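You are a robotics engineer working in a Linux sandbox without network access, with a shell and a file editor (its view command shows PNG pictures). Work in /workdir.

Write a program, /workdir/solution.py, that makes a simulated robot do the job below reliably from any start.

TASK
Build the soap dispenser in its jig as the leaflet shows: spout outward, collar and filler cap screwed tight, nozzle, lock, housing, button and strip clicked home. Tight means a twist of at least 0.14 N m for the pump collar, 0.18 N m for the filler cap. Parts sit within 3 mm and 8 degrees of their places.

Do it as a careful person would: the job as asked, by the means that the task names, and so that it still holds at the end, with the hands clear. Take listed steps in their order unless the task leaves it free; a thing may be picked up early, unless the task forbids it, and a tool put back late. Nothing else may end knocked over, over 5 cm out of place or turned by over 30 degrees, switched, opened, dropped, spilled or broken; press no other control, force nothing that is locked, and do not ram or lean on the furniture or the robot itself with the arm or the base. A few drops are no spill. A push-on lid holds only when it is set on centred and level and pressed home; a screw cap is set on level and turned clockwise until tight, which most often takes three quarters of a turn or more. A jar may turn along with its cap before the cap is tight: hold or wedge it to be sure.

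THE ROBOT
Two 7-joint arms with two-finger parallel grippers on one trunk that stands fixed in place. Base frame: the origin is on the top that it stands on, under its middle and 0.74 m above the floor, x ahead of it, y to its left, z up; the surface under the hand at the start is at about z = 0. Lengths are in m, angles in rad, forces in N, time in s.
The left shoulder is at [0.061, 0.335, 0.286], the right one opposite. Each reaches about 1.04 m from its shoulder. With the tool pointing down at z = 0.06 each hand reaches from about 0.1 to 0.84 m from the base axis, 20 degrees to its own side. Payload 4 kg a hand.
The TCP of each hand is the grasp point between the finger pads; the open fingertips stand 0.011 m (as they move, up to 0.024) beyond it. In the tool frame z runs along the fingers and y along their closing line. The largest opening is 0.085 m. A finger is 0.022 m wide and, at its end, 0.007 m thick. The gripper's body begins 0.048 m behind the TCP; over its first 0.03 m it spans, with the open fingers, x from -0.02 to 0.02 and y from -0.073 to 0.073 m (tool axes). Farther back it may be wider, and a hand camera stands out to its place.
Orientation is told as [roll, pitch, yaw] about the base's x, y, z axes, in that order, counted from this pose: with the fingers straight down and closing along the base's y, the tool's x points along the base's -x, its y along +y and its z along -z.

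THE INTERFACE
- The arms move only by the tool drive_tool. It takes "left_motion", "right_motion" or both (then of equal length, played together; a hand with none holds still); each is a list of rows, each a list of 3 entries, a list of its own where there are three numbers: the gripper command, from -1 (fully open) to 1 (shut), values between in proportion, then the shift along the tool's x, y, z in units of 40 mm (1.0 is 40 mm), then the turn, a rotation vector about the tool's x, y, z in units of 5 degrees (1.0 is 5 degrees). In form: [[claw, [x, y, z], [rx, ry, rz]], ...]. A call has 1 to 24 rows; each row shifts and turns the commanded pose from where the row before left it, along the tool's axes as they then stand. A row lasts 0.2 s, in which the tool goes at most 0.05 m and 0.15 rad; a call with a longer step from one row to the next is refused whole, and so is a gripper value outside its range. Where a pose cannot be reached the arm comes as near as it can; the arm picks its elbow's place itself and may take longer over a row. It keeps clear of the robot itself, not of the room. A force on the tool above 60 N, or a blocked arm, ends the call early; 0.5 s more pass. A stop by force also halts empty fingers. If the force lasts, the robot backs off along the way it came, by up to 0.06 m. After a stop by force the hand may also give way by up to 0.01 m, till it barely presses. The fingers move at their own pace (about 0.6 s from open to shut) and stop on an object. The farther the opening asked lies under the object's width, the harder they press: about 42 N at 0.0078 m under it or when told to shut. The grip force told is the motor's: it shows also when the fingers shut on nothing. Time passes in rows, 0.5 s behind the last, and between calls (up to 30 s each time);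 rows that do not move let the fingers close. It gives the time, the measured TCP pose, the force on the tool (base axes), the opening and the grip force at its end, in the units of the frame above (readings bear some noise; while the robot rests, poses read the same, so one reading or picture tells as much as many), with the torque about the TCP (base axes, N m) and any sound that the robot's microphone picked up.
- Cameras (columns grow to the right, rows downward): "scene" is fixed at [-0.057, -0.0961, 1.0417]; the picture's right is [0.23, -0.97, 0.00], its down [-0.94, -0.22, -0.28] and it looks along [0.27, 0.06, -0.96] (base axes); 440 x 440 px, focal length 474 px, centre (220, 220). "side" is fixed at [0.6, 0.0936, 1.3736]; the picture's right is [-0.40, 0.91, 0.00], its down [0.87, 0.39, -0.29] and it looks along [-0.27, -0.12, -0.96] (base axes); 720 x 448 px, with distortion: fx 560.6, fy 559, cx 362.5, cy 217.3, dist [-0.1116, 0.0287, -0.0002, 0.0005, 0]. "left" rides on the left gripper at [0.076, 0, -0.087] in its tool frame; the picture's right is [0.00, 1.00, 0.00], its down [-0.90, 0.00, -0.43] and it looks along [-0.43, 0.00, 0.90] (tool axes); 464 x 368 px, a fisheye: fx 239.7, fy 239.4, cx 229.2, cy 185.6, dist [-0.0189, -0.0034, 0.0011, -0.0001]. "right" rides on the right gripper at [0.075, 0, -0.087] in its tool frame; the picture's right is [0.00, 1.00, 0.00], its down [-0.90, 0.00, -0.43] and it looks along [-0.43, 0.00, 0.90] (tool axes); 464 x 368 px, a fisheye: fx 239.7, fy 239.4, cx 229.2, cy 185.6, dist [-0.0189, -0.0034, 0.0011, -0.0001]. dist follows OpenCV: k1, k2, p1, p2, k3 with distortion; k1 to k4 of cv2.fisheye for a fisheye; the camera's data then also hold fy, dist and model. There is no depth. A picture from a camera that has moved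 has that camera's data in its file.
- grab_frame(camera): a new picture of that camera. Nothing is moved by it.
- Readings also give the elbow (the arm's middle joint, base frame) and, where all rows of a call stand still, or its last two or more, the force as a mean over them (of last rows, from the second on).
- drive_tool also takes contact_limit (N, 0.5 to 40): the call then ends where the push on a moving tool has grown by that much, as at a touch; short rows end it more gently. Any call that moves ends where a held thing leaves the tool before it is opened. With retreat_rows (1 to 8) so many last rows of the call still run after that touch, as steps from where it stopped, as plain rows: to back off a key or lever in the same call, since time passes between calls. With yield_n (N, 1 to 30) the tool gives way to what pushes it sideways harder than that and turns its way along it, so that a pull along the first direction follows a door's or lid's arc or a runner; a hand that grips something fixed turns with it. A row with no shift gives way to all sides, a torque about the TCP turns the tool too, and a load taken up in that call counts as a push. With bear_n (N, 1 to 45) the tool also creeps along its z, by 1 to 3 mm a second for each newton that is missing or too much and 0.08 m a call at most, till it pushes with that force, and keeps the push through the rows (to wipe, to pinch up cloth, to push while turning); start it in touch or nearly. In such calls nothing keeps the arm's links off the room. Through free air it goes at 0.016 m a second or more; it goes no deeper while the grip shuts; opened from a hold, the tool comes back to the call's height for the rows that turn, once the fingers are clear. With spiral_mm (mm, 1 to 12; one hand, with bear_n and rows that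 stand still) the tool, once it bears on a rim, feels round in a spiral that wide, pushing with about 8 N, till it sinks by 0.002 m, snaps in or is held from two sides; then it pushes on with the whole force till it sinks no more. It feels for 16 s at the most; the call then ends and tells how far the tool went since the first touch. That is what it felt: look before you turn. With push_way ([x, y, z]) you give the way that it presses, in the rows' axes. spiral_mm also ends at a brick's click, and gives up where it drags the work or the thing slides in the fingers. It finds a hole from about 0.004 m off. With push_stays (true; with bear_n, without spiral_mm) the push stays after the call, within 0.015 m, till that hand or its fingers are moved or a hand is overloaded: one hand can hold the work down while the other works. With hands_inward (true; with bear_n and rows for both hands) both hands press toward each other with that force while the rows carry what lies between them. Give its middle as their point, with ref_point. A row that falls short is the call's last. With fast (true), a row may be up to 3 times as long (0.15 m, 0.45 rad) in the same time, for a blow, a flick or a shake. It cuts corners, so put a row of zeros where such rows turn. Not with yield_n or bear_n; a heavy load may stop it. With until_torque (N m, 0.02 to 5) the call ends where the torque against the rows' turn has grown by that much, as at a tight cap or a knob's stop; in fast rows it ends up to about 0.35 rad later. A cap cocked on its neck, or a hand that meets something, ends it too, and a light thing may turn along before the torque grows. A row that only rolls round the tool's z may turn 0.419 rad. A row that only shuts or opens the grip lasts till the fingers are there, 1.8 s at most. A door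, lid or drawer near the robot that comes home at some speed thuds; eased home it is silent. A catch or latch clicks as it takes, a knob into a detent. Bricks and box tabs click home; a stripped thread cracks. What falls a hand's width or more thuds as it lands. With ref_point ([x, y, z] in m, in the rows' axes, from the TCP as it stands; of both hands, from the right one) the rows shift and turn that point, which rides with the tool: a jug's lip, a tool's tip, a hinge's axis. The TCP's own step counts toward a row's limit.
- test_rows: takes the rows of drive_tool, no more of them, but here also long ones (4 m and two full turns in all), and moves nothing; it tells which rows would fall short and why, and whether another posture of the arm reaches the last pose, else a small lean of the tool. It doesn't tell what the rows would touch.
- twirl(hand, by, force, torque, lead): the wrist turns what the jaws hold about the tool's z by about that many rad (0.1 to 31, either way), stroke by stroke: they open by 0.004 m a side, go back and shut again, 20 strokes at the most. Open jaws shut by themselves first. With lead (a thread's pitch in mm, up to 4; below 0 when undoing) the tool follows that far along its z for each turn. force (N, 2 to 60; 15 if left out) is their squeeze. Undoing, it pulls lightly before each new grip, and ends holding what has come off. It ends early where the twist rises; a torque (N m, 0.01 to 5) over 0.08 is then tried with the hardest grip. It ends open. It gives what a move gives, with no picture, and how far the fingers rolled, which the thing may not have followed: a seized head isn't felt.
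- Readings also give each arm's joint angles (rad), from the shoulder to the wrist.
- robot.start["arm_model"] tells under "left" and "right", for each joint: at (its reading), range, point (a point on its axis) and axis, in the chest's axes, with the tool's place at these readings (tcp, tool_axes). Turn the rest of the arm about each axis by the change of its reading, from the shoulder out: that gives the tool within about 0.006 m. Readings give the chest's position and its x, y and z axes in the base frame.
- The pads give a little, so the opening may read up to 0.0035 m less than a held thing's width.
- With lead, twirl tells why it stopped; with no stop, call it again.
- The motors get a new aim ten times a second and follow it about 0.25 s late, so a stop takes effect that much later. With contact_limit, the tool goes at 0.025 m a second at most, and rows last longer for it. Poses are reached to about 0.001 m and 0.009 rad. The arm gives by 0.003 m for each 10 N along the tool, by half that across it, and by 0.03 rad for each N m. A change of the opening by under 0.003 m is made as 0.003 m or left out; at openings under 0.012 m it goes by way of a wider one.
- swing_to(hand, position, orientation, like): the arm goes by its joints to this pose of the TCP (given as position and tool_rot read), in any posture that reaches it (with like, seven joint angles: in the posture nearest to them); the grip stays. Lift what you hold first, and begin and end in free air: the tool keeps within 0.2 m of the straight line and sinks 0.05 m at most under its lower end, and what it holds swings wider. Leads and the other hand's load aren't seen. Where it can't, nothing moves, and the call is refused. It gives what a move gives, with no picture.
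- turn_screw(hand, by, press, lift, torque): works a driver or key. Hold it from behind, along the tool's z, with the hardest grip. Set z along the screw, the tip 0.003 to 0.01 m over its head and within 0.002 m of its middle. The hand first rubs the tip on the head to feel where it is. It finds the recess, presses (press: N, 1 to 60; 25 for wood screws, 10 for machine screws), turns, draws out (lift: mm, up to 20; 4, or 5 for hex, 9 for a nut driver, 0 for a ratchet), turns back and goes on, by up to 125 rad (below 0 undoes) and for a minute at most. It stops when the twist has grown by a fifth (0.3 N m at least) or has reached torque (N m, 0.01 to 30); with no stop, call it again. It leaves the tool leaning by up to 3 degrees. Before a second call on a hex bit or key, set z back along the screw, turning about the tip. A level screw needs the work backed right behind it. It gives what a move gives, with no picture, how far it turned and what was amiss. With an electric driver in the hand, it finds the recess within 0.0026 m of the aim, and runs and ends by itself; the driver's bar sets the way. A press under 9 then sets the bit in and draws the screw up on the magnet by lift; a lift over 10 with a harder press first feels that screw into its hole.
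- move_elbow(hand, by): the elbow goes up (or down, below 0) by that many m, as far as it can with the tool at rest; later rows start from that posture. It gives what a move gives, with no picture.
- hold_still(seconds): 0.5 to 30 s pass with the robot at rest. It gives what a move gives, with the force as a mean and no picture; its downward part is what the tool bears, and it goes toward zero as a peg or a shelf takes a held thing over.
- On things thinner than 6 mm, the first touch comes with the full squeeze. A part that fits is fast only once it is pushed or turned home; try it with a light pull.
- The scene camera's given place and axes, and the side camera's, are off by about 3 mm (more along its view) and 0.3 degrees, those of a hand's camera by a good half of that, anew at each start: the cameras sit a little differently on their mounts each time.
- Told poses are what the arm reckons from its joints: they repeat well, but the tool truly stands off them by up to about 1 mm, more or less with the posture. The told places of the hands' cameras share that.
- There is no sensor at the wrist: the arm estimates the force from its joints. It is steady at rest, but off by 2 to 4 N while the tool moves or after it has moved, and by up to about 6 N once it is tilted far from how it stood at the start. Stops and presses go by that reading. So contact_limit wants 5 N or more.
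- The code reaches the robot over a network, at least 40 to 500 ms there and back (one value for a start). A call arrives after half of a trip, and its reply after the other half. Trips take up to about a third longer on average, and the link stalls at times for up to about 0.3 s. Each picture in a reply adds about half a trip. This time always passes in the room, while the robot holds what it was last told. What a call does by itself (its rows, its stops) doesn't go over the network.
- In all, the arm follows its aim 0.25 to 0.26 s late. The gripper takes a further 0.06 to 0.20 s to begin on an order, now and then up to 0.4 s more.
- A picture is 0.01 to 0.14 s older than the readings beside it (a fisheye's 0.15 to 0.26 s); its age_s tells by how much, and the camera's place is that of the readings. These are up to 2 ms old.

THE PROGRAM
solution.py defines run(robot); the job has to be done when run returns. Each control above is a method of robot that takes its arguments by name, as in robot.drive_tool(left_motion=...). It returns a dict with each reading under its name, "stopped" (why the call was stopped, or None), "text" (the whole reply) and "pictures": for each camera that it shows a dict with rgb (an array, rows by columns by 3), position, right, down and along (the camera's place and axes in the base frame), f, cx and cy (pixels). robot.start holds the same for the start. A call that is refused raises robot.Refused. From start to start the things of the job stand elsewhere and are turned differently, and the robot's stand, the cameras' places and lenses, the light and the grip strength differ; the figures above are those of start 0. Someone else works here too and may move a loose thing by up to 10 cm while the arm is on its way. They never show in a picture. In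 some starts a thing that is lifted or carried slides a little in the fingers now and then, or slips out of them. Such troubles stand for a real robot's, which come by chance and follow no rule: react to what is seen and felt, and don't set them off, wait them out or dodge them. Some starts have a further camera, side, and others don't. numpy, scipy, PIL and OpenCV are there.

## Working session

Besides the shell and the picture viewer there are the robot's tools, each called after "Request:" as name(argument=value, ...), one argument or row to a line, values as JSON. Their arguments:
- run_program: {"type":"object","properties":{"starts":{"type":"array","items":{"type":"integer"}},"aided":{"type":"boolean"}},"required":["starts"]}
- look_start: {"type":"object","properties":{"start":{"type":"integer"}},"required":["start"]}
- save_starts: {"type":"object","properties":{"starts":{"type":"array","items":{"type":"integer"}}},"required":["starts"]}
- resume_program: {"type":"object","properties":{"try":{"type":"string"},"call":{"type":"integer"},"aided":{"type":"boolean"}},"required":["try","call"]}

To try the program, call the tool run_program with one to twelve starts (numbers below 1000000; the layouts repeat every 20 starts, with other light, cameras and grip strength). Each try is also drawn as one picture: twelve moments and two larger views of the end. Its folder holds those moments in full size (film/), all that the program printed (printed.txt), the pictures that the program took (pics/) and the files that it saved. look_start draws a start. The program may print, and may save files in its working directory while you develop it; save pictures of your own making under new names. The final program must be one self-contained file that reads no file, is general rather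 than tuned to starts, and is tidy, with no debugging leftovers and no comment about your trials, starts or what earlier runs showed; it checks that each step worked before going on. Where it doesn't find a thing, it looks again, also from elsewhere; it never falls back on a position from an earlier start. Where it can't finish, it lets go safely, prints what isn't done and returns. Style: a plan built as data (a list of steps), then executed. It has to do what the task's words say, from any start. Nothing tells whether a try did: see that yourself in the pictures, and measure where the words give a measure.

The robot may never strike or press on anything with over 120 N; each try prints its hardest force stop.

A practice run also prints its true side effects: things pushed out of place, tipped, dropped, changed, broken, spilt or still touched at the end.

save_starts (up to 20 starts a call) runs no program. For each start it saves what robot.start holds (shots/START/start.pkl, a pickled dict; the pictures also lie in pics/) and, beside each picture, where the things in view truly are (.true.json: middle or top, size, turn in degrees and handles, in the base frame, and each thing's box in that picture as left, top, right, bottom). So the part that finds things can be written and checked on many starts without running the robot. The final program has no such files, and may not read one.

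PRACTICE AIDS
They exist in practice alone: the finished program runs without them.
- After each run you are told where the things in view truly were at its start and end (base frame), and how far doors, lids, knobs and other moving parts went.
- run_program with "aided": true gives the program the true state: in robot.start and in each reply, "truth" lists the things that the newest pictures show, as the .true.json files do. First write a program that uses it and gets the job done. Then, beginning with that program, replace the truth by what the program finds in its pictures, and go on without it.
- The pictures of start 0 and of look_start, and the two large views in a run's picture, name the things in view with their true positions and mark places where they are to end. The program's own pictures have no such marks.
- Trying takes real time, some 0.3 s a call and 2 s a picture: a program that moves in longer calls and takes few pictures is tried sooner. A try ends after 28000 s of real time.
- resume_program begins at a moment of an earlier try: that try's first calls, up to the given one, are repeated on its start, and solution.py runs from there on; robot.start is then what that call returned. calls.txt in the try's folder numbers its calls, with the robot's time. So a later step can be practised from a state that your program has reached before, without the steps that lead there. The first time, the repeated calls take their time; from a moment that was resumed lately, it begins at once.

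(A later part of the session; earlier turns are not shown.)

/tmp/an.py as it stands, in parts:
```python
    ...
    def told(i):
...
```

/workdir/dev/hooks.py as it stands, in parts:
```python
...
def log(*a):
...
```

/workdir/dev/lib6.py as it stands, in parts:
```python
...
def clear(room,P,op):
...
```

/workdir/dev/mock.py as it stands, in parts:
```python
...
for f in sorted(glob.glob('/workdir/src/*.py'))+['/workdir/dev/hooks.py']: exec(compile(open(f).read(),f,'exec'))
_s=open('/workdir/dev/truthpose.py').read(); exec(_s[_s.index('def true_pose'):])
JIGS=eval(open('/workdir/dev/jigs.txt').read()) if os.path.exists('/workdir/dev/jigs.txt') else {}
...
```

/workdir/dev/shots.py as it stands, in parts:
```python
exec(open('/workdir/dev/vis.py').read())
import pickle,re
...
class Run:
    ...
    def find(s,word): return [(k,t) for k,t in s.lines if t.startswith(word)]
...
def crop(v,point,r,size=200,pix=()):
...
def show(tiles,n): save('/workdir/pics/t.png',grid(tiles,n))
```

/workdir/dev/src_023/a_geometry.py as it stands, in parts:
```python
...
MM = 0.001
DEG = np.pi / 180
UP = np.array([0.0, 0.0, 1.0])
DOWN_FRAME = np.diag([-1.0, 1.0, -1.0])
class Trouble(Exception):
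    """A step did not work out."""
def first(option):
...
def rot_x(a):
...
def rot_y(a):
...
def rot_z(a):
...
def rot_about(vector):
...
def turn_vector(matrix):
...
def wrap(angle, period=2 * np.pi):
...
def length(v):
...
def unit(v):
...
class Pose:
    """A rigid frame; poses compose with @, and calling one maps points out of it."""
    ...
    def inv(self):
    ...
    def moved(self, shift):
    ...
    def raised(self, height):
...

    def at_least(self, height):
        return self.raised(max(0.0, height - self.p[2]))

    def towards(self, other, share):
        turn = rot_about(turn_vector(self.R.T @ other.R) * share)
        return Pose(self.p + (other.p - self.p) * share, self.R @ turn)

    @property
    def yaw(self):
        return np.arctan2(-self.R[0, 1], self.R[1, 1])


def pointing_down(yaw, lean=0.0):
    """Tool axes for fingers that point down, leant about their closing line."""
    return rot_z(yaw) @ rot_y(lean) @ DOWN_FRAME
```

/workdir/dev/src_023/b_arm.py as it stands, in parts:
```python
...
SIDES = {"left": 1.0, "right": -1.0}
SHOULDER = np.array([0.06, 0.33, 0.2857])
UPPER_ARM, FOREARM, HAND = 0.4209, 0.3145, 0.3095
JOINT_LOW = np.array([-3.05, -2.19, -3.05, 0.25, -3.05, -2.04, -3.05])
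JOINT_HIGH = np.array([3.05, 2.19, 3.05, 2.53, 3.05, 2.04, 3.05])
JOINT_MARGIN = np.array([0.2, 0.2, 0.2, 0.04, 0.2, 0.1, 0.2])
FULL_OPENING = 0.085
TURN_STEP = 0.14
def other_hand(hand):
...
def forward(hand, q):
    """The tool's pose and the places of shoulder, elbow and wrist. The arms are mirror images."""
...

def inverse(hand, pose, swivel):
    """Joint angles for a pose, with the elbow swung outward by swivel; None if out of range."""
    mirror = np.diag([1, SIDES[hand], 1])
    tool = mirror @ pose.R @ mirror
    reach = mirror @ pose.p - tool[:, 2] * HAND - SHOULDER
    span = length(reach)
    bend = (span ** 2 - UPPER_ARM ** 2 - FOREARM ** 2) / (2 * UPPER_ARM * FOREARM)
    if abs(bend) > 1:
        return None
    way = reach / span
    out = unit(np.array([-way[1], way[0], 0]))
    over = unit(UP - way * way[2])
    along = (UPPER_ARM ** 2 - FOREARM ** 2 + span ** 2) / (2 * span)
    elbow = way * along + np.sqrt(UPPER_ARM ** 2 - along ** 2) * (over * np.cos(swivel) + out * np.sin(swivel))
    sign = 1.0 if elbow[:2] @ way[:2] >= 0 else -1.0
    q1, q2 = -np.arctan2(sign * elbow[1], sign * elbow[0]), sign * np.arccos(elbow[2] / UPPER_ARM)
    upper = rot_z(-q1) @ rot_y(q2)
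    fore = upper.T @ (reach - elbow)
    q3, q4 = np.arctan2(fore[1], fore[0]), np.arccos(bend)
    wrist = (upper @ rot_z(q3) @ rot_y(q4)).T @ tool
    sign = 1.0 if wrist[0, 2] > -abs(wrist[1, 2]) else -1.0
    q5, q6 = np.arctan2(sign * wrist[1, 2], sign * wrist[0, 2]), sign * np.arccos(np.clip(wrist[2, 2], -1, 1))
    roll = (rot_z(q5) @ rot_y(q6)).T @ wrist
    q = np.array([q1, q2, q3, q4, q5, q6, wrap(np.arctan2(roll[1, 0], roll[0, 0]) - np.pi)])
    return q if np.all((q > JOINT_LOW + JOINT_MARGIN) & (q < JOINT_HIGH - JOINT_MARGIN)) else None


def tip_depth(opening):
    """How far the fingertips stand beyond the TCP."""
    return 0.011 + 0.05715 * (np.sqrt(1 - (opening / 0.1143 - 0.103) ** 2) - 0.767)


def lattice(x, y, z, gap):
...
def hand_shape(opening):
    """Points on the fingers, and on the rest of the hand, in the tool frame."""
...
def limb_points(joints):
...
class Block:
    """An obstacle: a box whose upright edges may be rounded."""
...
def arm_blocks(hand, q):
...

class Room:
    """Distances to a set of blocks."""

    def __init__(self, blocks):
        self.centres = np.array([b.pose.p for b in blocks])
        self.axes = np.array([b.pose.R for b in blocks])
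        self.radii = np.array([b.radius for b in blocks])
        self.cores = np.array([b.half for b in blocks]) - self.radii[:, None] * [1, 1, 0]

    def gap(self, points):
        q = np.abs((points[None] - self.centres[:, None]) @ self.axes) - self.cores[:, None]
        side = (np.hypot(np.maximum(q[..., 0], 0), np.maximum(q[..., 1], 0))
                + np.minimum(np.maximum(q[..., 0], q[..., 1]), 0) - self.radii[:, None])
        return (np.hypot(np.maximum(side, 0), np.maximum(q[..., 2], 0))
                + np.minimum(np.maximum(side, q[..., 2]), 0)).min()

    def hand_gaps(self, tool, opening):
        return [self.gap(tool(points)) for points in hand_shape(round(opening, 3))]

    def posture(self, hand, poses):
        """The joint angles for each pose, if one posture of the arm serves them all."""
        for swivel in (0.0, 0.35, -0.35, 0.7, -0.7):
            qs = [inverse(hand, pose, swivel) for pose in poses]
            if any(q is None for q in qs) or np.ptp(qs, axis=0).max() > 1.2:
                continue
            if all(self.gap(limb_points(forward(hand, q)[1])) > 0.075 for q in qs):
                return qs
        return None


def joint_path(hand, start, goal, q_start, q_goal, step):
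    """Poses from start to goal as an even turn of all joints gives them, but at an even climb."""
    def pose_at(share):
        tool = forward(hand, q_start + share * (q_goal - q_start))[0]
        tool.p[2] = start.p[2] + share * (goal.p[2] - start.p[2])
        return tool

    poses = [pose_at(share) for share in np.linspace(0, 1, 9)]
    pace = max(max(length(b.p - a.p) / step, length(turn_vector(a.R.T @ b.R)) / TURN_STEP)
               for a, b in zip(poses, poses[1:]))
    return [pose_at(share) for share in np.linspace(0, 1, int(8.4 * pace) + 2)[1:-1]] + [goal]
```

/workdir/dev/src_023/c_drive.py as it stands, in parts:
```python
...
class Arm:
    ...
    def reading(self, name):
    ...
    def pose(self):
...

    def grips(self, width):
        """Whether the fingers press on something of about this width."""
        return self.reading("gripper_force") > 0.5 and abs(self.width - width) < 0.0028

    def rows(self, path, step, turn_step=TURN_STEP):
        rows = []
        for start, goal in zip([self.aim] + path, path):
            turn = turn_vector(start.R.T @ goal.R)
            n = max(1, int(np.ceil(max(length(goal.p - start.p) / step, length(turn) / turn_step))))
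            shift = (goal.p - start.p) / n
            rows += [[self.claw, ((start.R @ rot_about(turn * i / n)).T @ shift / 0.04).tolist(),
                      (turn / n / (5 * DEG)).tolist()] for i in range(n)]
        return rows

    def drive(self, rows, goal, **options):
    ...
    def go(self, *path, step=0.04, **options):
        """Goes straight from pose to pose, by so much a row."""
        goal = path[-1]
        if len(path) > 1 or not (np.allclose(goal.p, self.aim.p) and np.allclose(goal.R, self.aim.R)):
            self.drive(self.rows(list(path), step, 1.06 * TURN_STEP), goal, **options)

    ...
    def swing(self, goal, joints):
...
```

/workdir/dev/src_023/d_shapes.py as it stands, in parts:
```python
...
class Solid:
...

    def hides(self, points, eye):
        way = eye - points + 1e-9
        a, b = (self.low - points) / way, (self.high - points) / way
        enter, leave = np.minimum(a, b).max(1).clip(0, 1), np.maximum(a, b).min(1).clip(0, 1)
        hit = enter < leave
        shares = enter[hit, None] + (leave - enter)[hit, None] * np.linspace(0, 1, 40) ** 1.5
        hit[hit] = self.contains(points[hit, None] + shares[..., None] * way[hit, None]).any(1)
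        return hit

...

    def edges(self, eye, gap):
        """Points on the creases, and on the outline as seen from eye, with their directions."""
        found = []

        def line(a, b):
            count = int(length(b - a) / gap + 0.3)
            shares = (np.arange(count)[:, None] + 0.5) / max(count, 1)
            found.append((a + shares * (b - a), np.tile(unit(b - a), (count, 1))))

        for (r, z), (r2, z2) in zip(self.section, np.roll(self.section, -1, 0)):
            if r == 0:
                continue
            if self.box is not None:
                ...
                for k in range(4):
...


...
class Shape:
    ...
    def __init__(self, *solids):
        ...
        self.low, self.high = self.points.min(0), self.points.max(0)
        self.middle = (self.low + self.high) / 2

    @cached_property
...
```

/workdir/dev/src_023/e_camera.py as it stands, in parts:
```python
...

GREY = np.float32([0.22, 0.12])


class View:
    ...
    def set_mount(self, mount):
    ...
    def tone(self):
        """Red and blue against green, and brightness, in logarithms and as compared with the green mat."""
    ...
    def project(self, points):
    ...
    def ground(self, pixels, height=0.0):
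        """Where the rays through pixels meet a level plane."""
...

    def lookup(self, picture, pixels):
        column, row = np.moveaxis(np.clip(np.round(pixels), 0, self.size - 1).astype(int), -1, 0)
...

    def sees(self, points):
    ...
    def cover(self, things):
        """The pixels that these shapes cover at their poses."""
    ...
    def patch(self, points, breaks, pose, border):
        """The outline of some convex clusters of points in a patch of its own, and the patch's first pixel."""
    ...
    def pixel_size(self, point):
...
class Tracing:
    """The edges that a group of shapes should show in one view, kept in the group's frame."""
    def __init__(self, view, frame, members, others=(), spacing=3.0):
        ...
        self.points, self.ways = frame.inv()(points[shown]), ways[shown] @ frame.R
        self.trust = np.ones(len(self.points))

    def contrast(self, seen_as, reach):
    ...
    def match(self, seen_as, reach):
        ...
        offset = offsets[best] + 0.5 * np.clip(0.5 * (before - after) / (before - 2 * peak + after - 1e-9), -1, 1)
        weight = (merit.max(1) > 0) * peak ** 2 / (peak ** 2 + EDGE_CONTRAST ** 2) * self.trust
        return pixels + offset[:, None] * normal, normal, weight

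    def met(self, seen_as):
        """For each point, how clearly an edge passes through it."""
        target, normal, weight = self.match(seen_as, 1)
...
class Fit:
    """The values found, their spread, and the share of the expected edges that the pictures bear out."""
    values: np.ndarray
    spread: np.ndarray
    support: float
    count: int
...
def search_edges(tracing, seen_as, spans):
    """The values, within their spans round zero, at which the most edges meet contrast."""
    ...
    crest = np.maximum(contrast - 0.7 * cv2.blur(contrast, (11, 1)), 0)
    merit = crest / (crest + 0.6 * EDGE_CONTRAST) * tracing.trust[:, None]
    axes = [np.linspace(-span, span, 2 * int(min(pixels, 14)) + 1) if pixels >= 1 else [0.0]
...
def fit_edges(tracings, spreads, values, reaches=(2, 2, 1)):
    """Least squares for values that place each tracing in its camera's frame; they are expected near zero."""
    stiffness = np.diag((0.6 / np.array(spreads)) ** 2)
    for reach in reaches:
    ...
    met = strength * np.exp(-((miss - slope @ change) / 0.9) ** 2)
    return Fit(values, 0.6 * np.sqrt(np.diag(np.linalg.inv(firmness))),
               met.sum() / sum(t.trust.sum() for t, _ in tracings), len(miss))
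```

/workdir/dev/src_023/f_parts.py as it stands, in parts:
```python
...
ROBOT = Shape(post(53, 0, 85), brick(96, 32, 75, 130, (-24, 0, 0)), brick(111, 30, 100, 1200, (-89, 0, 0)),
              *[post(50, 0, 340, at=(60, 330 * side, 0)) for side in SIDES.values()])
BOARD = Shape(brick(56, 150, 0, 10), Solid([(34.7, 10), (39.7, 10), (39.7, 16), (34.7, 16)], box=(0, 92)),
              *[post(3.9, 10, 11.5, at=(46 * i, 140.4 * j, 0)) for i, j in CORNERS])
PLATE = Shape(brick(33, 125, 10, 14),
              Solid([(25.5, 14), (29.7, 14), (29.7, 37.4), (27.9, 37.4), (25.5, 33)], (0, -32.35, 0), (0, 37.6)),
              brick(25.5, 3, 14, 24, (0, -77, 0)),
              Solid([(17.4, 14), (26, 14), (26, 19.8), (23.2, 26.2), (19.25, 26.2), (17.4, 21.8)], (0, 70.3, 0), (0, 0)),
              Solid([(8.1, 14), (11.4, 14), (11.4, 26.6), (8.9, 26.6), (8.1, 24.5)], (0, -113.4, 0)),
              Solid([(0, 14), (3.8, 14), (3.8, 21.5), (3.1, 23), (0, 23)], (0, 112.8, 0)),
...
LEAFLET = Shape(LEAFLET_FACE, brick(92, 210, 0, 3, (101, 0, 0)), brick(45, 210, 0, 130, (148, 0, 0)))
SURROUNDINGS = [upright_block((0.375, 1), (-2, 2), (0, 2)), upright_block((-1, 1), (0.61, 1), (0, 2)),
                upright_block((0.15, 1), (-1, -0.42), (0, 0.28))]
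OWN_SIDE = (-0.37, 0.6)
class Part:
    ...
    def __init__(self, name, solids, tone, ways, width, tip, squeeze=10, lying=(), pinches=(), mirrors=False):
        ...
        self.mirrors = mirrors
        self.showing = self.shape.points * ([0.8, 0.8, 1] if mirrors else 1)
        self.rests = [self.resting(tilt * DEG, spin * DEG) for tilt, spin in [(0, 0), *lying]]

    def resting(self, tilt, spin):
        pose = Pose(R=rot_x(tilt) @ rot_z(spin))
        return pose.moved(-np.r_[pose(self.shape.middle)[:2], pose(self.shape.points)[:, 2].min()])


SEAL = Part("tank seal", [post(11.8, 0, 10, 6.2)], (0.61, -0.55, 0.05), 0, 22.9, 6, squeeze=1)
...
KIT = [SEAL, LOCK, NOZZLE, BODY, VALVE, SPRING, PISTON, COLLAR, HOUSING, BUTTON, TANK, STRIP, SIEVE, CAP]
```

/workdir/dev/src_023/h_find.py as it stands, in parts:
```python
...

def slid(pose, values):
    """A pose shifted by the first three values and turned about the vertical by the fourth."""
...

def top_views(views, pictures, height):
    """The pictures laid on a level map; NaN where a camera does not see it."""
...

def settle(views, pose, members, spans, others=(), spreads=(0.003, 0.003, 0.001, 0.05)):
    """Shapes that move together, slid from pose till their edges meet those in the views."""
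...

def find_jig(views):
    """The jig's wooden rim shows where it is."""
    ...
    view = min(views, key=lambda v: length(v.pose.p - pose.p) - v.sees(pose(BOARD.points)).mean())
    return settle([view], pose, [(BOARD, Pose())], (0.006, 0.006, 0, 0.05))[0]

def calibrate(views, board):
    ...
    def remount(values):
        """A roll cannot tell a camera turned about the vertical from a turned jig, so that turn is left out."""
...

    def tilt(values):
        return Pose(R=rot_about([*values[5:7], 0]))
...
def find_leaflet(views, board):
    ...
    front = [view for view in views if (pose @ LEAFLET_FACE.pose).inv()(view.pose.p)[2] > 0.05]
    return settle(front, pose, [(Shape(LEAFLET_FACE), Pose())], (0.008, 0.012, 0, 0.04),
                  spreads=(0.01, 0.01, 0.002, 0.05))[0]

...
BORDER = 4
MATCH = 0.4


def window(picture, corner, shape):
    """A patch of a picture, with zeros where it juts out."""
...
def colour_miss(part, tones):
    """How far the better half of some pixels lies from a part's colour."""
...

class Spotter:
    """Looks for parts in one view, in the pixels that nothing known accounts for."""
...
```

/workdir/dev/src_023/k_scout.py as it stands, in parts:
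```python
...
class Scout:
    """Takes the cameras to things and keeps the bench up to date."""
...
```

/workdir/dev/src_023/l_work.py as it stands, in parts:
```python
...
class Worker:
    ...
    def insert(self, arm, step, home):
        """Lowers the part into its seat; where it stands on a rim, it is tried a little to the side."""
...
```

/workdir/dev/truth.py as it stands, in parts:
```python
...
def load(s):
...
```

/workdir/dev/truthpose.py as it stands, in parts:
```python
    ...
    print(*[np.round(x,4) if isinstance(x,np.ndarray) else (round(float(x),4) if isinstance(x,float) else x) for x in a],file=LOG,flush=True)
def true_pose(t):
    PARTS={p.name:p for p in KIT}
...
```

```bash
cd /workdir
python3 - <<'E'
import re
def sub(f,a,b,n=1):
    s=open(f).read(); assert s.count(a)>=1,(f,a); open(f,'w').write(s.replace(a,b) if n==0 else s.replace(a,b,n))
def cut(f,a,b,new):
    s=open(f).read(); i=s.index(a); j=s.index(b,i) if b else len(s); open(f,'w').write(s[:i]+new+s[j:])
f='src/a_geometry.py'
sub(f,'''    def at_least(self, height):''','''    def changed(self, values):
        """Shifted along its own axes by the first three values, and turned about them by the last three."""
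        return self @ Pose(values[:3], rot_about(values[3:]))

    def at_least(self, height):''')
cut(f,'    @property\n    def yaw',None,'''    def steps_to(self, other, count):
        return [self.towards(other, share) for share in np.linspace(0, 1, count + 1)[1:]]

    def angle_to(self, other):
        return np.arccos(np.clip((np.sum(self.R * other.R) - 1) / 2, -1, 1))

    @property
    def yaw(self):
        return np.arctan2(-self.R[0, 1], self.R[1, 1])

    @property
    def tilt(self):
        return np.arccos(np.clip(self.R[2, 2], -1, 1))


def play(x=0, y=0, z=0, roll=0, pitch=0, yaw=0):
    """Values for Pose.changed, from mm and degrees."""
    return np.array([x * MM, y * MM, z * MM, roll * DEG, pitch * DEG, yaw * DEG])


def pointing_down(yaw, lean=0.0):
    """Tool axes for fingers that point down, leant about their closing line."""
    return rot_z(yaw) @ rot_y(lean) @ DOWN_FRAME
''')
f='src/b_arm.py'
cut(f,'JOINT_LOW','FULL_OPENING','''JOINT_LOW = np.array([-2.85, -2.0, -1.0, 0.29, -1.5, 0.3, -2.85])
JOINT_HIGH = np.array([2.85, 2.0, 1.0, 2.49, 1.5, 1.94, 2.85])
''')
cut(f,'def inverse','def tip_depth','''def inverse(hand, pose):
    """Joint angles for a pose, with the elbow straight over the line from shoulder to wrist."""
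    mirror = np.diag([1, SIDES[hand], 1])
    tool = mirror @ pose.R @ mirror
    reach = mirror @ pose.p - tool[:, 2] * HAND - SHOULDER
    q1 = -np.arctan2(reach[1], reach[0])
    q4 = np.arccos(np.clip((reach @ reach - UPPER_ARM ** 2 - FOREARM ** 2) / (2 * UPPER_ARM * FOREARM), -1, 1))
    q2 = np.arctan2(length(reach[:2]), reach[2]) - np.arctan2(FOREARM * np.sin(q4), UPPER_ARM + FOREARM * np.cos(q4))
    wrist = (rot_z(-q1) @ rot_y(q2 + q4)).T @ tool
    q5, q6 = np.arctan2(wrist[1, 2], wrist[0, 2]), np.arccos(np.clip(wrist[2, 2], -1, 1))
    roll = (rot_z(q5) @ rot_y(q6)).T @ wrist
    return np.array([q1, q2, 0.0, q4, q5, q6, wrap(np.arctan2(roll[1, 0], roll[0, 0]) - np.pi)])


''')
cut(f,'class Room','def joint_path','''class Room:
    """Distances to a set of blocks; those over FAR are not told apart."""
    FAR = 0.12

    def __init__(self, blocks):
        self.centres = np.array([b.pose.p for b in blocks])
        self.axes = np.array([b.pose.R for b in blocks])
        self.radii = np.array([b.radius for b in blocks])
        self.cores = np.array([b.half for b in blocks]) - self.radii[:, None] * [1, 1, 0]

    def distances(self, points, among):
        q = np.abs((points[None] - self.centres[among, None]) @ self.axes[among]) - self.cores[among, None]
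        side = (np.hypot(np.maximum(q[..., 0], 0), np.maximum(q[..., 1], 0))
                + np.minimum(np.maximum(q[..., 0], q[..., 1]), 0) - self.radii[among, None])
        return np.hypot(np.maximum(side, 0), np.maximum(q[..., 2], 0)) + np.minimum(np.maximum(side, q[..., 2]), 0)

    def gap(self, points):
        middle = points.mean(0)
        rough = self.distances(middle[None], slice(None))[:, 0]
        near = rough < min(rough.min(), self.FAR) + 2 * length(points - middle).max() + MM
        return self.distances(points, near).min(initial=self.FAR)

    def hand_gaps(self, tool, opening):
        """The gaps of the fingers and of the rest of the hand."""
        return [self.gap(tool(points)) for points in hand_shape(round(opening, 3))]

    def way_out(self, tool, opening):
        """The shift for each metre that a hand rises from a pose: straight up or, under an overhang, backward."""
        def gap(way):
            return min(self.hand_gaps(tool.moved(way * rise), opening)[1] for rise in (0.025, 0.05, 0.075))

        return UP if gap(UP) > 0.016 else max((UP, tool.R[:, 2] / min(tool.R[2, 2], -0.4)), key=gap)

    def posture(self, hand, poses, joints=7):
        """The joint angles for poses that follow each other, if so many joints stay in range and the limbs clear."""
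        qs = np.array([inverse(hand, pose) for pose in poses])
        fits = (qs > JOINT_LOW) & (qs < JOINT_HIGH) & (abs(np.diff(qs, axis=0, prepend=qs[:1])) < 1.2)
        if fits[:, :joints].all() and all(self.gap(limb_points(forward(hand, q)[1])) > 0.075 for q in qs):
            return list(qs)
        return None


''')
sub(f,'length(turn_vector(a.R.T @ b.R))','a.angle_to(b)')
f='src/c_drive.py'
cut(f,'    def grips','    def rows','''    @property
    def holds(self):
        return self.reading("gripper_force") > 0.5 and self.width > 0.003

    def grips(self, width):
        return self.holds and abs(self.width - width) < 0.0028

''')
sub(f,'''        if len(path) > 1 or not (np.allclose(goal.p, self.aim.p) and np.allclose(goal.R, self.aim.R)):
            self.drive(self.rows(list(path), step, 1.06 * TURN_STEP), goal, **options)''','''        rows = [row for row in self.rows(list(path), step, 1.06 * TURN_STEP) if np.abs(row[1:]).max() > 1e-6]
        self.drive(rows, goal, **options)''')
sub(f,'''        goal = path[-1]
        rows = [row''','''        rows = [row''')
sub(f,'''        self.drive(rows, goal, **options)

    def in_reach''','''        self.drive(rows, path[-1], **options)

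    def in_reach''')
f='src/d_shapes.py'
sub(f,'''    def edges(self, eye, gap):
        """Points on the creases''','''    def blocks(self):
        """A block for each stretch of the outer wall; an open box has one for each of its sides."""
        bore = self.section[:, 0].min()
        for (r, z), (r2, z2) in zip(self.section, self.section[1:]):
            r, middle = max(r, r2), self.pose @ Pose(UP * (z + z2) / 2)
            if z2 <= z:
                continue
            if self.box is None:
                yield Block(middle, (r, r, (z2 - z) / 2), r)
            elif bore == 0:
                yield Block(middle, (*self.box + r, (z2 - z) / 2))
            else:
                for way, side in product(np.eye(2), (1, -1)):
                    yield Block(middle @ Pose([*side * way * (self.box + (r + bore) / 2), 0]),
                                (*np.where(way, (r - bore) / 2, self.box + r), (z2 - z) / 2))

    def edges(self, eye, gap):
        """Points on the creases''')
sub(f,'''        self.middle = (self.low + self.high) / 2
''','''        self.middle, self.size = (self.low + self.high) / 2, self.high - self.low
''')
sub(f,'''    def hides(self, points, eye):
        frames''','''    def blocks(self, pose):
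        return [Block(pose @ block.pose, block.half, block.radius) for solid in self.solids for block in solid.blocks()]

    def hides(self, points, eye):
        frames''')
E
cat > src/g_bench.py <<'E'


# ---------------------------------------------------------------- what is known of the workplace

class Bench:
    """The jig, the leaflet and the parts: loose ones in the base frame, seated ones in the plate's.

    upset: the parts that may lie any way up; astray: where parts were last before they went missing;
    mistaken: the places where a close look did not bear a part out.
    """

    def __init__(self):
        self.board = self.plate = self.leaflet = None
        self.loose, self.seated, self.astray = {}, {}, {}
        self.upset, self.mistaken = set(), []

    def lose(self, part):
        self.astray[part] = self.loose.pop(part)(part.shape.middle)

    def drop(self, part, place):
        self.astray[part] = place
        self.upset.add(part)

    def doubts(self, part, place):
        return sum(other is part and length((spot - place)[:2]) < 0.025 for other, spot in self.mistaken)

    def missing(self):
        return [part for part in KIT if part not in self.loose and part not in self.seated]

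    def owns(self, point):
        """Whether a place lies on this workplace, and not on the neighbour's."""
        x, y, _ = self.board.inv()(point)
        return x < 0.375 and OWN_SIDE[0] < y < OWN_SIDE[1]

    def assembly(self):
        return [(PLATE, Pose())] + [(part.shape, pose) for part, pose in self.seated.items()]

    def fixtures(self):
        found = [(ROBOT, Pose())]
        if self.board is not None:
            found += [(BOARD, self.board)] + [(shape, self.plate @ pose) for shape, pose in self.assembly()]
        return found + ([] if self.leaflet is None else [(LEAFLET, self.leaflet)])

    def things(self, but=None):
        return self.fixtures() + [(part.shape, pose) for part, pose in self.loose.items() if part is not but]

    def blocks(self, but=None):
        blocks = [block for shape, pose in self.things(but) for block in shape.blocks(pose)]
        if self.board is not None:
            blocks += [Block(self.board @ block.pose, block.half) for block in SURROUNDINGS]
        return blocks
E
cat > src/i_move.py <<'E'


# ---------------------------------------------------------------- getting about

PARK = {hand: Pose((0.48, 0.41 * side, 0.43), pointing_down(side * np.pi / 2)) for hand, side in SIDES.items()}
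HUB = {hand: Pose((0.27, 0.12 * side, 0.33), pointing_down(side * np.pi / 2)) for hand, side in SIDES.items()}
LEVELS = (0.06, 0.07, 0.085, 0.1, 0.115, 0.13, 0.15, 0.17, 0.2, 0.25, 0.31, 0.4)
HEADROOM, CARRY_HEIGHT = 0.06, 0.03
TRAVEL_GAP, BODY_GAP = 0.014, 0.008
SWING_SAG = 0.04


@dataclass
class Load:
    """A held part with its pose in the tool frame and the width that the pads span."""
    part: Part
    pose: Pose
    width: float

    @property
    def points(self):
        shape = self.part.shape
        return self.pose(np.vstack([shape.points, lattice(*zip(shape.low, shape.high), 0.02)]))


@dataclass
class Route:
    """The poses up, across and down, and the joint angles at the end of the way across."""
    up: list
    across: list
    down: list
    joints: np.ndarray


def straightened(pose, share):
    """The pose with the fingers straight down, moved that share of the way to under the wrist."""
    return Pose(pose.p - share * HAND * pose.R[:, 2] * [1, 1, 0], pointing_down(pose.yaw))


@dataclass
class Traveller:
    """A hand as it sets out: where it is, how far it is open and what it holds."""
    hand: str
    pose: Pose
    joints: np.ndarray
    opening: float
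    load: Load = None

    @classmethod
    def of(cls, arm):
        return cls(arm.hand, arm.aim, arm.joints, arm.width, arm.load)

    @cached_property
    def outline(self):
        return np.vstack(hand_shape(round(self.opening, 3)) + ((self.load.points,) if self.load else ()))

    def fits(self, room, pose, margin=TRAVEL_GAP):
        """An empty hand passes over any loose part; a part is carried low, as far as the way is known to be clear."""
        points = pose(self.outline)
        return points[:, 2].min() > (CARRY_HEIGHT if self.load else HEADROOM) and room.gap(points) > margin

    def climbs(self, room, pose, straight):
        """For each level, the poses by which the hand rises to it as far as it can and, if asked, gets straight."""
        way, high = room.way_out(pose, self.opening), pose
        for level in LEVELS:
            higher = pose.moved(way * max(0.0, level - pose.p[2]))
            if room.posture(self.hand, [higher], joints=6) and room.hand_gaps(higher, self.opening)[1] > BODY_GAP:
                high = higher
            if not straight or pose.tilt > 170 * DEG:
                yield [high]
                continue
            turns = ([high] + high.steps_to(straightened(high, share), 4) for share in (0, 0.35, 0.7, 1))
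            yield next((turn for turn in turns if room.posture(self.hand, turn)
                        and all(self.fits(room, between, BODY_GAP) for between in turn[1:])), None)

    def route(self, room, goal, swung):
        """The lowest clear route to a goal. A swing sags, and is made with the fingers straight down."""
        sag = SWING_SAG * swung
        for up, down in zip(self.climbs(room, self.pose, swung), self.climbs(room, goal, swung)):
            posture = up and down and room.posture(self.hand, down[::-1] + [goal])
            if not posture:
                continue
            start, end = up[-1], down[-1]
            joints = self.joints if len(up) == 1 else inverse(self.hand, start)
            across = joint_path(self.hand, start, end, joints, posture[0], 0.03 if self.load else 0.045)
            aloft = min(room.gap(pose.at_least(0.25)(self.outline)) for pose in (start, end))
            margin = np.clip(aloft - 0.002, 0.6 * BODY_GAP, TRAVEL_GAP)
            limbs = (limb_points(forward(self.hand, q)[1]) for q in np.linspace(joints, posture[0], 7)[2:])
            if (all(self.fits(room, pose.raised(-sag), margin) for pose in [start] + across)
                    and all(room.gap(points) > 0.06 for points in limbs)):
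                return Route(up, across, down[-2::-1] + [goal], posture[0])
        return None


class Mover:
    """Takes the hands from place to place; while one works, the other is parked."""

    def __init__(self, rig, bench):
        self.rig, self.bench = rig, bench

    def room(self, hand, but=None):
        other = other_hand(hand)
        return Room(self.bench.blocks(but) + arm_blocks(other, inverse(other, PARK[other])))

    def draw_in(self):
        """Brings both arms from any start to their parking places."""
        for hand, arm in self.rig.arms.items():
            shoulder = SHOULDER * [1, SIDES[hand], 0]
            high = arm.aim.at_least(0.38)
            arm.go(high, Pose(shoulder + 0.32 * unit(high.p * [1, 1, 0] - shoulder) + UP * high.p[2], high.R))
        for hand, arm in self.rig.arms.items():
            arm.swing(PARK[hand], inverse(hand, PARK[hand]))

    def parked(self, hand):
        return length(self.rig.arms[hand].aim.p - PARK[hand].p) < 0.02

    def park(self, hand):
        if not self.parked(hand):
            self.travel(self.rig.arms[hand], PARK[hand])

    def take(self, hand):
        """The arm that is to work next."""
        self.park(other_hand(hand))
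        return self.rig.arms[hand]

    def over(self, arm, pose, rise):
        """The pose that lies so much higher on the hand's way out."""
        return pose.moved(rise * self.room(arm.hand).way_out(pose, arm.width))

    def rise(self, arm, height):
        arm.go(self.over(arm, arm.aim, max(0.0, height)), step=0.01)

    def admits(self, arm, pose):
        room = self.room(arm.hand)
        return room.posture(arm.hand, [pose]) and Traveller.of(arm).fits(room, pose, TRAVEL_GAP + 0.002)

    def reach(self, arm, goal):
        """Goes to a pose, if need be by way of the middle; false if there is no clear way."""
        return self.proceed(arm, goal) or (self.proceed(arm, HUB[arm.hand]) and self.proceed(arm, goal))

    def travel(self, arm, goal):
        if not self.reach(arm, goal):
            raise Trouble(f"there is no clear way for the {arm.hand} hand")

    @staticmethod
    def suits_rows(arm, route):
        """Rows that turn the tool far let the elbow drift out, so such ways are gone by the joints."""
        change = abs(route.joints - arm.joints)
        gentle = arm.load and arm.aim.angle_to(route.down[-1]) < 0.8 and change[2] < 0.4 and change.max() < 1.8
        return (change.max() < 0.7 or gentle) and arm.in_reach(route.up + route.across + route.down)

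    def proceed(self, arm, goal):
        """Up, across and down; false if there is no such way, or if the arm cannot follow it."""
        room, traveller = self.room(arm.hand), Traveller.of(arm)
        route = traveller.route(room, goal, swung=False)
        swung = not (route and self.suits_rows(arm, route))
        if swung:
            route = traveller.route(room, goal, swung=True)
        if route is None:
            return False
        log('travel', arm.hand, 'swing' if swung else 'rows', len(route.up), len(route.across), len(route.down), 'z', route.up[-1].p[2], route.across[-1].p[2], goal.p, goal.yaw / DEG, 180 - goal.tilt / DEG, arm.joints, route.joints)
        try:
            arm.go(*route.up, step=0.025)
        except OutOfReach as reason:
            log('   NO WAY UP', reason)
            if not (arm.aim.tilt > 170 * DEG and traveller.fits(room, arm.aim.raised(-SWING_SAG))):
                return False
            swung = True
        try:
            if swung:
                arm.swing(route.across[-1], route.joints)
            else:
                arm.go(*route.across, step=0.049)
            arm.go(*route.down, step=0.025)
        except OutOfReach as reason:
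            log('   NO WAY', reason)
            return False
        return True
E
```

```text
(no output)
```

```bash
cd /workdir; cat > /tmp/ed.py <<'E'
def sub(f,a,b,n=1):
    f='/workdir/src/'+f if not f.startswith(('/','dev/')) else f
    s=open(f).read(); assert s.count(a)>=1,(f,a); open(f,'w').write(s.replace(a,b) if n==0 else s.replace(a,b,n))
def cut(f,a,b,new):
    f='/workdir/src/'+f if not f.startswith(('/','dev/')) else f
    s=open(f).read(); i=s.index(a); j=s.index(b,i) if b else len(s); open(f,'w').write(s[:i]+new+s[j:])
E
cp /tmp/ed.py dev/ed.py
python3 - <<'E'
import sys; sys.path.insert(0,'/workdir/dev')
from ed import *
sub('b_arm.py','''        rough = self.distances(middle[None], slice(None))[:, 0]
        near = rough < min(rough.min(), self.FAR) + 2 * length(points - middle).max() + MM
        return self.distances(points, near).min(initial=self.FAR)''','''        rough, radius = self.distances(middle[None], slice(None))[:, 0], length(points - middle).max() + MM
        return self.distances(points, rough < min(rough.min() + radius, self.FAR) + radius).min(initial=self.FAR)''')
sub('i_move.py','''            if not (arm.aim.tilt > 170 * DEG and traveller.fits(room, arm.aim.raised(-SWING_SAG))):
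                return False
            swung = True
''','''            if not (swung and arm.aim.tilt > 170 * DEG and traveller.fits(room, arm.aim.raised(-SWING_SAG))):
                return False
''')
sub('e_camera.py','''    def lookup(self''','''    def mat_points(self, height=0.0):
        return self.ground(np.stack(np.meshgrid(*map(np.arange, self.size)), -1), height)

    def changes(self, before):
        """From -1 where an earlier view from the same place shows the same to 1 where it does not; shadows count 0."""
        old = cv2.remap(before.tone, before.project(self.mat_points(0.02)).astype(np.float32), None, cv2.INTER_LINEAR)
        near = np.ones((3, 3), np.uint8)
        more, less = np.maximum(self.tone - cv2.dilate(old, near), 0), np.maximum(cv2.erode(old, near) - self.tone, 0)
        change = np.max([length((more + less)[..., :2]) / 0.05, more[..., 2] / 0.06, less[..., 2] / 0.5], 0)
        return np.where(change > 1, 1, np.where(less[..., 2] > 0.05, 0, -1)).astype(np.float32)

    def lookup(self''')
sub('e_camera.py','''    stiffness = np.diag((0.6 / np.array(spreads)) ** 2)''','''    stiffness = np.diag((0.6 / (np.array(spreads) + 1e-6)) ** 2)''')
sub('e_camera.py','''    """The values found, their spread, and the share of the expected edges that the pictures bear out."""
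    values: np.ndarray
    spread: np.ndarray
''','''    """The values found, the share of the expected edge points that the pictures bear out, and their number."""
    values: np.ndarray
''')
sub('e_camera.py','''    return Fit(values, 0.6 * np.sqrt(np.diag(np.linalg.inv(firmness))),
               met.sum() / sum(t.trust.sum() for t, _ in tracings), len(miss))''','''    return Fit(values, met.mean(), len(met))''')
sub('e_camera.py','''        self.trust = np.ones(len(self.points))
''','')
sub('e_camera.py',' * self.trust','')
sub('e_camera.py',' * tracing.trust[:, None]','')
cut('e_camera.py','''
    def met(self''','@dataclass','\n\n')
sub('e_camera.py','GREY = np.float32([0.22, 0.12])\n','GREY = np.float32([0.22, 0.12])\nEDGE_CONTRAST = 10.0\n')
open('/workdir/src/e_camera.py','a').write('''

def settle(views, pose, members, spans, spreads, others=()):
    """Shapes that move together, moved from pose till their edges meet those in the views.

    The best match is sought within the spans; from there the pose gives way by about the spreads.
    """
    for search in (True, False) if spans.any() else (False,):
        tracings = [Tracing(view, pose, members, others) for view in views]
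        pairs = [(t, lambda v, t=t, at=pose: t.view.pose.inv() @ at.changed(v)) for t in tracings if len(t.points) > 12]
        if not pairs:
            return pose, Fit(play(), 0.0, 0)
        if search:
            pose = pose.changed(search_edges(*max(pairs, key=lambda pair: len(pair[0].points)), spans))
    fit = fit_edges(pairs, spreads, play())
    return pose.changed(fit.values), fit
''')
f='h_find.py'
cut(f,'def slid','def top_views','')
cut(f,'def settle','def find_jig','')
sub(f,'[(BOARD, Pose())], (0.006, 0.006, 0, 0.05))[0]','[(BOARD, Pose())], play(6, 6, yaw=3), play(3, 3, 1, yaw=3))[0]')
cut(f,'    def tilt(values)','    log(','''    def shifted(pose, tilt, values):
        return pose.changed(np.r_[values[:2], 0, tilt, values[2]])

    seen = [settle([view], board, [(BOARD, Pose())], play(9, 9, 5), play(3, 3, 3, yaw=1))[0] for view in views]
    board = plate = Pose(np.mean([pose.p for pose in seen], 0) * [1, 1, 0], seen[0].R)
    mount = Pose(np.mean([(board.p - pose.p) @ view.told.R for pose, view in zip(seen, views)], 0))
    spreads = [0.003] * 3 + [0.005] * 2 + [0.003] * 2 + [0.003, 0.003, 0.01] * 2
    for _ in range(3):
        pairs = []
        for view in views:
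            view.set_mount(mount)
            pairs += [(Tracing(view, board, [(BOARD, Pose())], [(PLATE, plate)]),
                       lambda v, eye=view.pose: (eye @ remount(v)).inv() @ shifted(board, v[5:7], v[7:10])),
                      (Tracing(view, plate, [(PLATE, Pose())], [(BOARD, board)]),
                       lambda v, eye=view.pose: (eye @ remount(v)).inv() @ shifted(plate, v[5:7], v[10:]))]
        fit = fit_edges(pairs, spreads, np.zeros(13), (3, 2, 1))
        mount = mount @ remount(fit.values)
        board, plate = shifted(board, (0, 0), fit.values[7:10]), shifted(plate, (0, 0), fit.values[10:])
    if fit.support < 0.3:
        raise Trouble("the jig does not look as it should")
''')
sub(f,'''(0.008, 0.012, 0, 0.04),
                  spreads=(0.01, 0.01, 0.002, 0.05))[0]''','''play(8, 12, yaw=2.3), play(10, 10, 2, yaw=3))[0]''')
cut(f,'class Spotter',None,'''def colour_fits(part, tones):
    return np.percentile(length(tones[:, :2] - part.tone[:2]), 10) < 0.1 + 0.3 * length(part.tone[:2])


class Spotter:
    """Looks for parts in one view, in the pixels that nothing known accounts for.

    On the jig a part shows only against an earlier view from the same place.
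    """

    def __init__(self, view, bench, before=None):
        self.view, self.bench = view, bench
        x, y, _ = np.moveaxis(bench.board.inv()(view.mat_points()), -1, 0)
        red, blue = view.tone[..., 0], view.tone[..., 1]
        line = (y < OWN_SIDE[0] + 0.04) & (blue < -0.08) & (red > 0) & (red < -0.95 * blue)
        self.marks = view.marks * (view.open & (x < 0.375) & (y < OWN_SIDE[1]))
        self.strike(line.astype(np.uint8))
        fixed = self.strike(view.cover(bench.fixtures()))
        if before:
            self.marks[fixed] = (view.changes(before) * view.open)[fixed]

    def strike(self, mask):
        struck = cv2.dilate(mask, np.ones((3, 3), np.uint8)) > 0
        self.marks[struck & (self.marks > 0)] = 0
        return struck

    def strike_parts(self, placed):
        self.strike(self.view.cover([(part.shape, pose) for part, pose in placed]))

    def filling(self, part, pose):
        """The marked less the unmarked area within a part's outline."""
        mask, corner = self.view.patch(part.outline(pose), part.shape.breaks, pose, 0)
        return window(self.marks, corner, mask.shape)[mask > 0].sum() * self.view.pixel_size(pose.p) ** 2

    def match(self, part, pose, reach):
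        """How well a part's outline fits within so many pixels of a pose, where, and how much of it is in sight."""
        view, middle = self.view, pose(part.shape.middle)
        way = view.pose.p - middle
        if length(way[:2]) > 1.2 * way[2] or not view.sees(middle):
            return 0.0, pose, 0.0
        mask, corner = view.patch(part.outline(pose), part.shape.breaks, pose, BORDER)
        rim = cv2.dilate(mask, cv2.getStructuringElement(cv2.MORPH_ELLIPSE, (7, 7))) - mask
        kernel = np.float32(mask / mask.sum() - rim / rim.sum()) / 2
        field = window(self.marks, corner - reach, np.add(mask.shape, 2 * reach))
        _, merit, _, at = cv2.minMaxLoc(cv2.matchTemplate(field, kernel, cv2.TM_CCORR))
        shift = np.array(at) - reach
        marks = window(self.marks, corner + shift, mask.shape)
        shown = (mask > 0) & (marks > 0)
        if shown.any():
            merit -= colour_miss(part, window(view.tone, corner + shift, mask.shape)[shown])
        there = view.ground(view.project(middle) + shift, middle[2])
        return merit, pose.moved(there - middle), (marks[mask + rim > 0] != 0).mean()

    def patches(self, slant):
        """The marked patches on our side of the line, as middle pixel, extent in pixels, area and tones."""
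        view = self.view
        solid = cv2.morphologyEx(np.uint8(self.marks > 0), cv2.MORPH_OPEN, np.ones((2, 2), np.uint8))
        count, labels, stats, centres = cv2.connectedComponentsWithStats(solid)
        for k in range(1, count):
            spot = view.ground(centres[k], 0.012)
            area, way = stats[k, cv2.CC_STAT_AREA] * view.pixel_size(spot) ** 2, view.pose.p - spot
            if area > 7e-5 and length(way[:2]) < slant * way[2] and self.bench.owns(spot):
                yield centres[k], stats[k, 2:4].max(), area, view.tone[labels == k]

    def guesses(self, parts, slant):
        """For each patch, the best pose of each part that it could be."""
        for (pixel, extent, area, tones), part in product(self.patches(slant), parts):
            size = np.sort(part.shape.size)
            if area > 0.3 * size[0] * size[1] and colour_fits(part, tones):
                reach = 2 + int(max(0, extent - size[2] / self.view.pixel_size(self.view.ground(pixel, 0.012))) / 2)
                for rest in part.rests:
                    yield part, self.best_turn(part, rest, pixel, min(reach, 30))

    def best_turn(self, part, rest, pixel, reach):
        spot = self.view.ground(pixel, rest(part.shape.middle)[2]) * [1, 1, 0]

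        def tried(yaw):
            return *self.match(part, Pose(spot, rot_z(yaw)) @ rest, reach), yaw

        ways = part.ways if rest is part.rests[0] else 1
        if ways == 0:
            return tried(0.0)[1]
        best = max(map(tried, np.arange(0, 360 / ways, 15) * DEG), key=first)
        return max([best] + [tried(best[3] + turn * DEG) for turn in (-5, 5)], key=first)[1]


def verdict(spotters, part, pose):
    """How well the views that show the place bear out a part there; NaN if none shows it."""
    merits, _, shares = zip(*[spotter.match(part, pose, 2) for spotter in spotters])
    weights = [(share > 0.6) * share ** 4 / s.view.pixel_size(pose.p) ** 2 for share, s in zip(shares, spotters)]
    return np.average(merits / np.maximum(shares, 0.6), weights=weights) if any(weights) else np.nan


def share_out(guesses):
    """At most one place for each part and one part for each place, with the highest merit in all."""
    places, best = [], {}
    for merit, part, pose in sorted(guesses, key=lambda guess: -guess[0]):
        middle = pose(part.shape.middle) * [1, 1, 0]
        near = [k for k, (spot, radius) in enumerate(places) if length(spot - middle) < radius]
        if not near:
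            places.append((middle, 0.006 + np.median(part.shape.size) / 2))
        best.setdefault((KIT.index(part), near[0] if near else len(places) - 1), (merit, pose))
    merits = np.zeros((len(KIT), len(places)))
    for pair, (merit, _) in best.items():
        merits[pair] = merit
    return [(KIT[pair[0]], best[pair][1]) for pair in zip(*linear_sum_assignment(-merits)) if pair in best]


def take_stock(bench, spotters):
    """Forgets the parts that the views show to be gone, and looks for those whose places are not known."""
    for part, pose in list(bench.loose.items()):
        if verdict(spotters, part, pose) < GONE:
            bench.lose(part)
    known, least = list(bench.loose.items()), MATCH if len(spotters) > 2 else LONE_MATCH
    for slant in (0.6, 1.2):
        for spotter in spotters:
            spotter.strike_parts(known)
        guesses = [(verdict(spotters, part, pose) * 0.6 ** bench.doubts(part, pose(part.shape.middle)), part, pose)
                   for spotter in spotters for part, pose in spotter.guesses(bench.missing(), slant)
                   if bench.owns(pose.p)]
        known = share_out([guess for guess in guesses if guess[0] > least])
        bench.loose.update(known)
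    for spotter in spotters:
        spotter.strike_parts(known)


def leftovers(bench, spotters, part):
    """The places of patches that nothing accounts for and that could be a part, the likeliest first."""
    size, found, places = np.sort(part.shape.size), [], []
    for spotter in spotters:
        for pixel, _, area, tones in spotter.patches(1.0):
            place = spotter.view.ground(pixel, 0.015)
            if area > 0.2 * size[0] * size[1] and colour_fits(part, tones):
                miss = colour_miss(part, tones) + 0.1 * abs(np.log(area / size[1] / size[2]))
                found.append((miss + 0.3 * bench.doubts(part, place), place))
    for _, place in sorted(found, key=first):
        if all(length(place - other) > 0.04 for other in places):
            places.append(place)
    return places


def close_fits(view, bench, part):
    """A loose part's exact pose from a close view, for each of its rests and ends, with the merits, best first."""
    others, spotter = bench.things(but=part), Spotter(view, bench)
    pixel = view.project(bench.loose[part](part.shape.middle))
    found = []
    for rest in part.rests:
        lying = rest is not part.rests[0]
        rough = spotter.best_turn(part, rest, pixel, 6)
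        swing = (lying or part.ways > 0) * min(20, 0.006 / length(part.shape.size[:2]) / DEG)
        for turn in (0.0, np.pi) if lying or part.ways == 1 else (0.0,):
            middle = Pose(rough(part.shape.middle))
            shown = Pose(R=rot_z(turn)) @ middle.inv() @ rough
            there, fit = settle([view], middle, [(part.shape, shown)], play(3, 3, yaw=swing), play(3, 3, yaw=swing), others)
            merit, pose, share = spotter.match(part, there @ shown, 1)
            if part.mirrors and lying:
                merit, pose, share = max((spotter.match(part, there.changed(play(yaw=nudge)) @ shown, 4)
                                          for nudge in range(-12, 13, 2)), key=first)
                found.append((1.6 * merit / max(share, 0.6), pose))
            else:
                found.append((fit.support + merit / max(share, 0.6), there @ shown))
    return sorted(found, key=lambda trial: -trial[0])


# ---------------------------------------------------------------- a part that may lie any way up

def tumbles(part):
    """Orientations from which one is near any that a part can have."""
    for tilt in np.arange(0, 181, 30) * DEG:
        yaws = np.linspace(0, 2 * np.pi, max(1, round(12 * np.sin(tilt))), endpoint=False)
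        for yaw, spin in product(yaws, np.arange(0, 360 / (part.ways or 360), 45) * DEG):
            yield rot_z(yaw) @ rot_x(tilt) @ rot_z(spin)


def climb(merit, middle, moves):
    """The best pose that steps of these sizes, and then smaller ones, lead to."""
    best = merit(middle)
    for scale in (1, 0.5, 0.25):
        for _ in range(4):
            last = middle
            for move in np.diag(moves * scale)[moves > 0]:
                for trial in (middle.changed(move), middle.changed(-move)):
                    if (value := merit(trial)) > best:
                        best, middle = value, trial
                        break
            if middle is last:
                break
    return best, middle


def locate(spotters, bench, part, place):
    """The poses that a part near a place may have, by its outline and then its edges, with the merits, best first."""
    shape, centred = part.shape, Pose(-part.shape.middle)
    others, views = bench.things(but=part), [spotter.view for spotter in spotters]
    turning = float(part.ways > 0)

    def merit(middle):
        sunk = max(0.0, -(middle @ centred)(shape.points)[:, 2].min())
        return sum(spotter.filling(part, middle @ centred) for spotter in spotters) - 0.3 * sunk * shape.size.max()

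    spots = place * [1, 1, 0] + lattice((-0.03, 0.03), (-0.03, 0.03), (0.006, 0.1), 0.004)
    votes = sum(s.view.lookup(cv2.blur(s.marks, (int(np.median(shape.size) / s.view.pixel_size(place)),) * 2),
                              s.view.project(spots)) for s in spotters)
    spot = spots[np.argmax(votes - 10 * length(spots - place))]
    trials = sorted((Pose(spot, turn) for turn in tumbles(part)), key=merit, reverse=True)
    found = []
    for _, middle in sorted((climb(merit, trial, play(4, 4, 4, 12, 12, 12 * turning)) for trial in trials[:10]),
                            key=first, reverse=True):
        for flip in (play(), play(roll=180), play(pitch=180), play(yaw=180))[:4 if turning else 2]:
            there = middle.changed(flip)
            if any(there.angle_to(other) < 8 * DEG for _, _, other in found):
                continue
            for _ in range(2):
                there, fit = settle(views, there, [(shape, centred)], play(), play(3, 3, 3, 8, 8, 8 * turning), others)
            found.append((fit.support + verdict(spotters, part, there @ centred), fit, there))
    return [(merit, there @ centred) for merit, _, there in sorted(found, key=first, reverse=True)]
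''')
sub(f,'MATCH = 0.4\n','GONE, MATCH, LONE_MATCH = 0.24, 0.4, 0.55\n')
f='f_parts.py'
cut(f,'        self.showing','    def resting','''        self.rests = [self.resting(tilt * DEG, spin * DEG) for tilt, spin in [(0, 0), *lying]]

    def outline(self, pose):
        """The points that span what shows of the part; on its side, a shiny one mirrors the mat at its flanks."""
        return self.shape.points * ([0.8, 0.8, 1] if self.mirrors and abs(pose.R[2, 2]) < 0.7 else 1)

''')
E
cat > /tmp/loc.py <<'E'
import sys,time
exec(open('/workdir/dev/shots.py').read())
_s=open('/workdir/dev/truthpose.py').read(); exec(_s[_s.index('def true_pose'):])
tiles=[]
for d in ('022_start20','022_start25'):
    r=Run(d)
    for k,t in r.find('DROPPED'):
        name=t[8:t.index(' ref')]; ref,now=map(int,re.findall(r'(?:ref|now) (\d+)',t))
        T=r.view(now).truth.get(name) or r.view(now+1).truth[name]; c=np.array(T['centre'])
        tiles+= [crop(r.view(j),c,55,130) for j in (now,now+1,now+2,now+3)]
show(tiles,12)
E
python3 /tmp/loc.py
```

```text
(no output)
```

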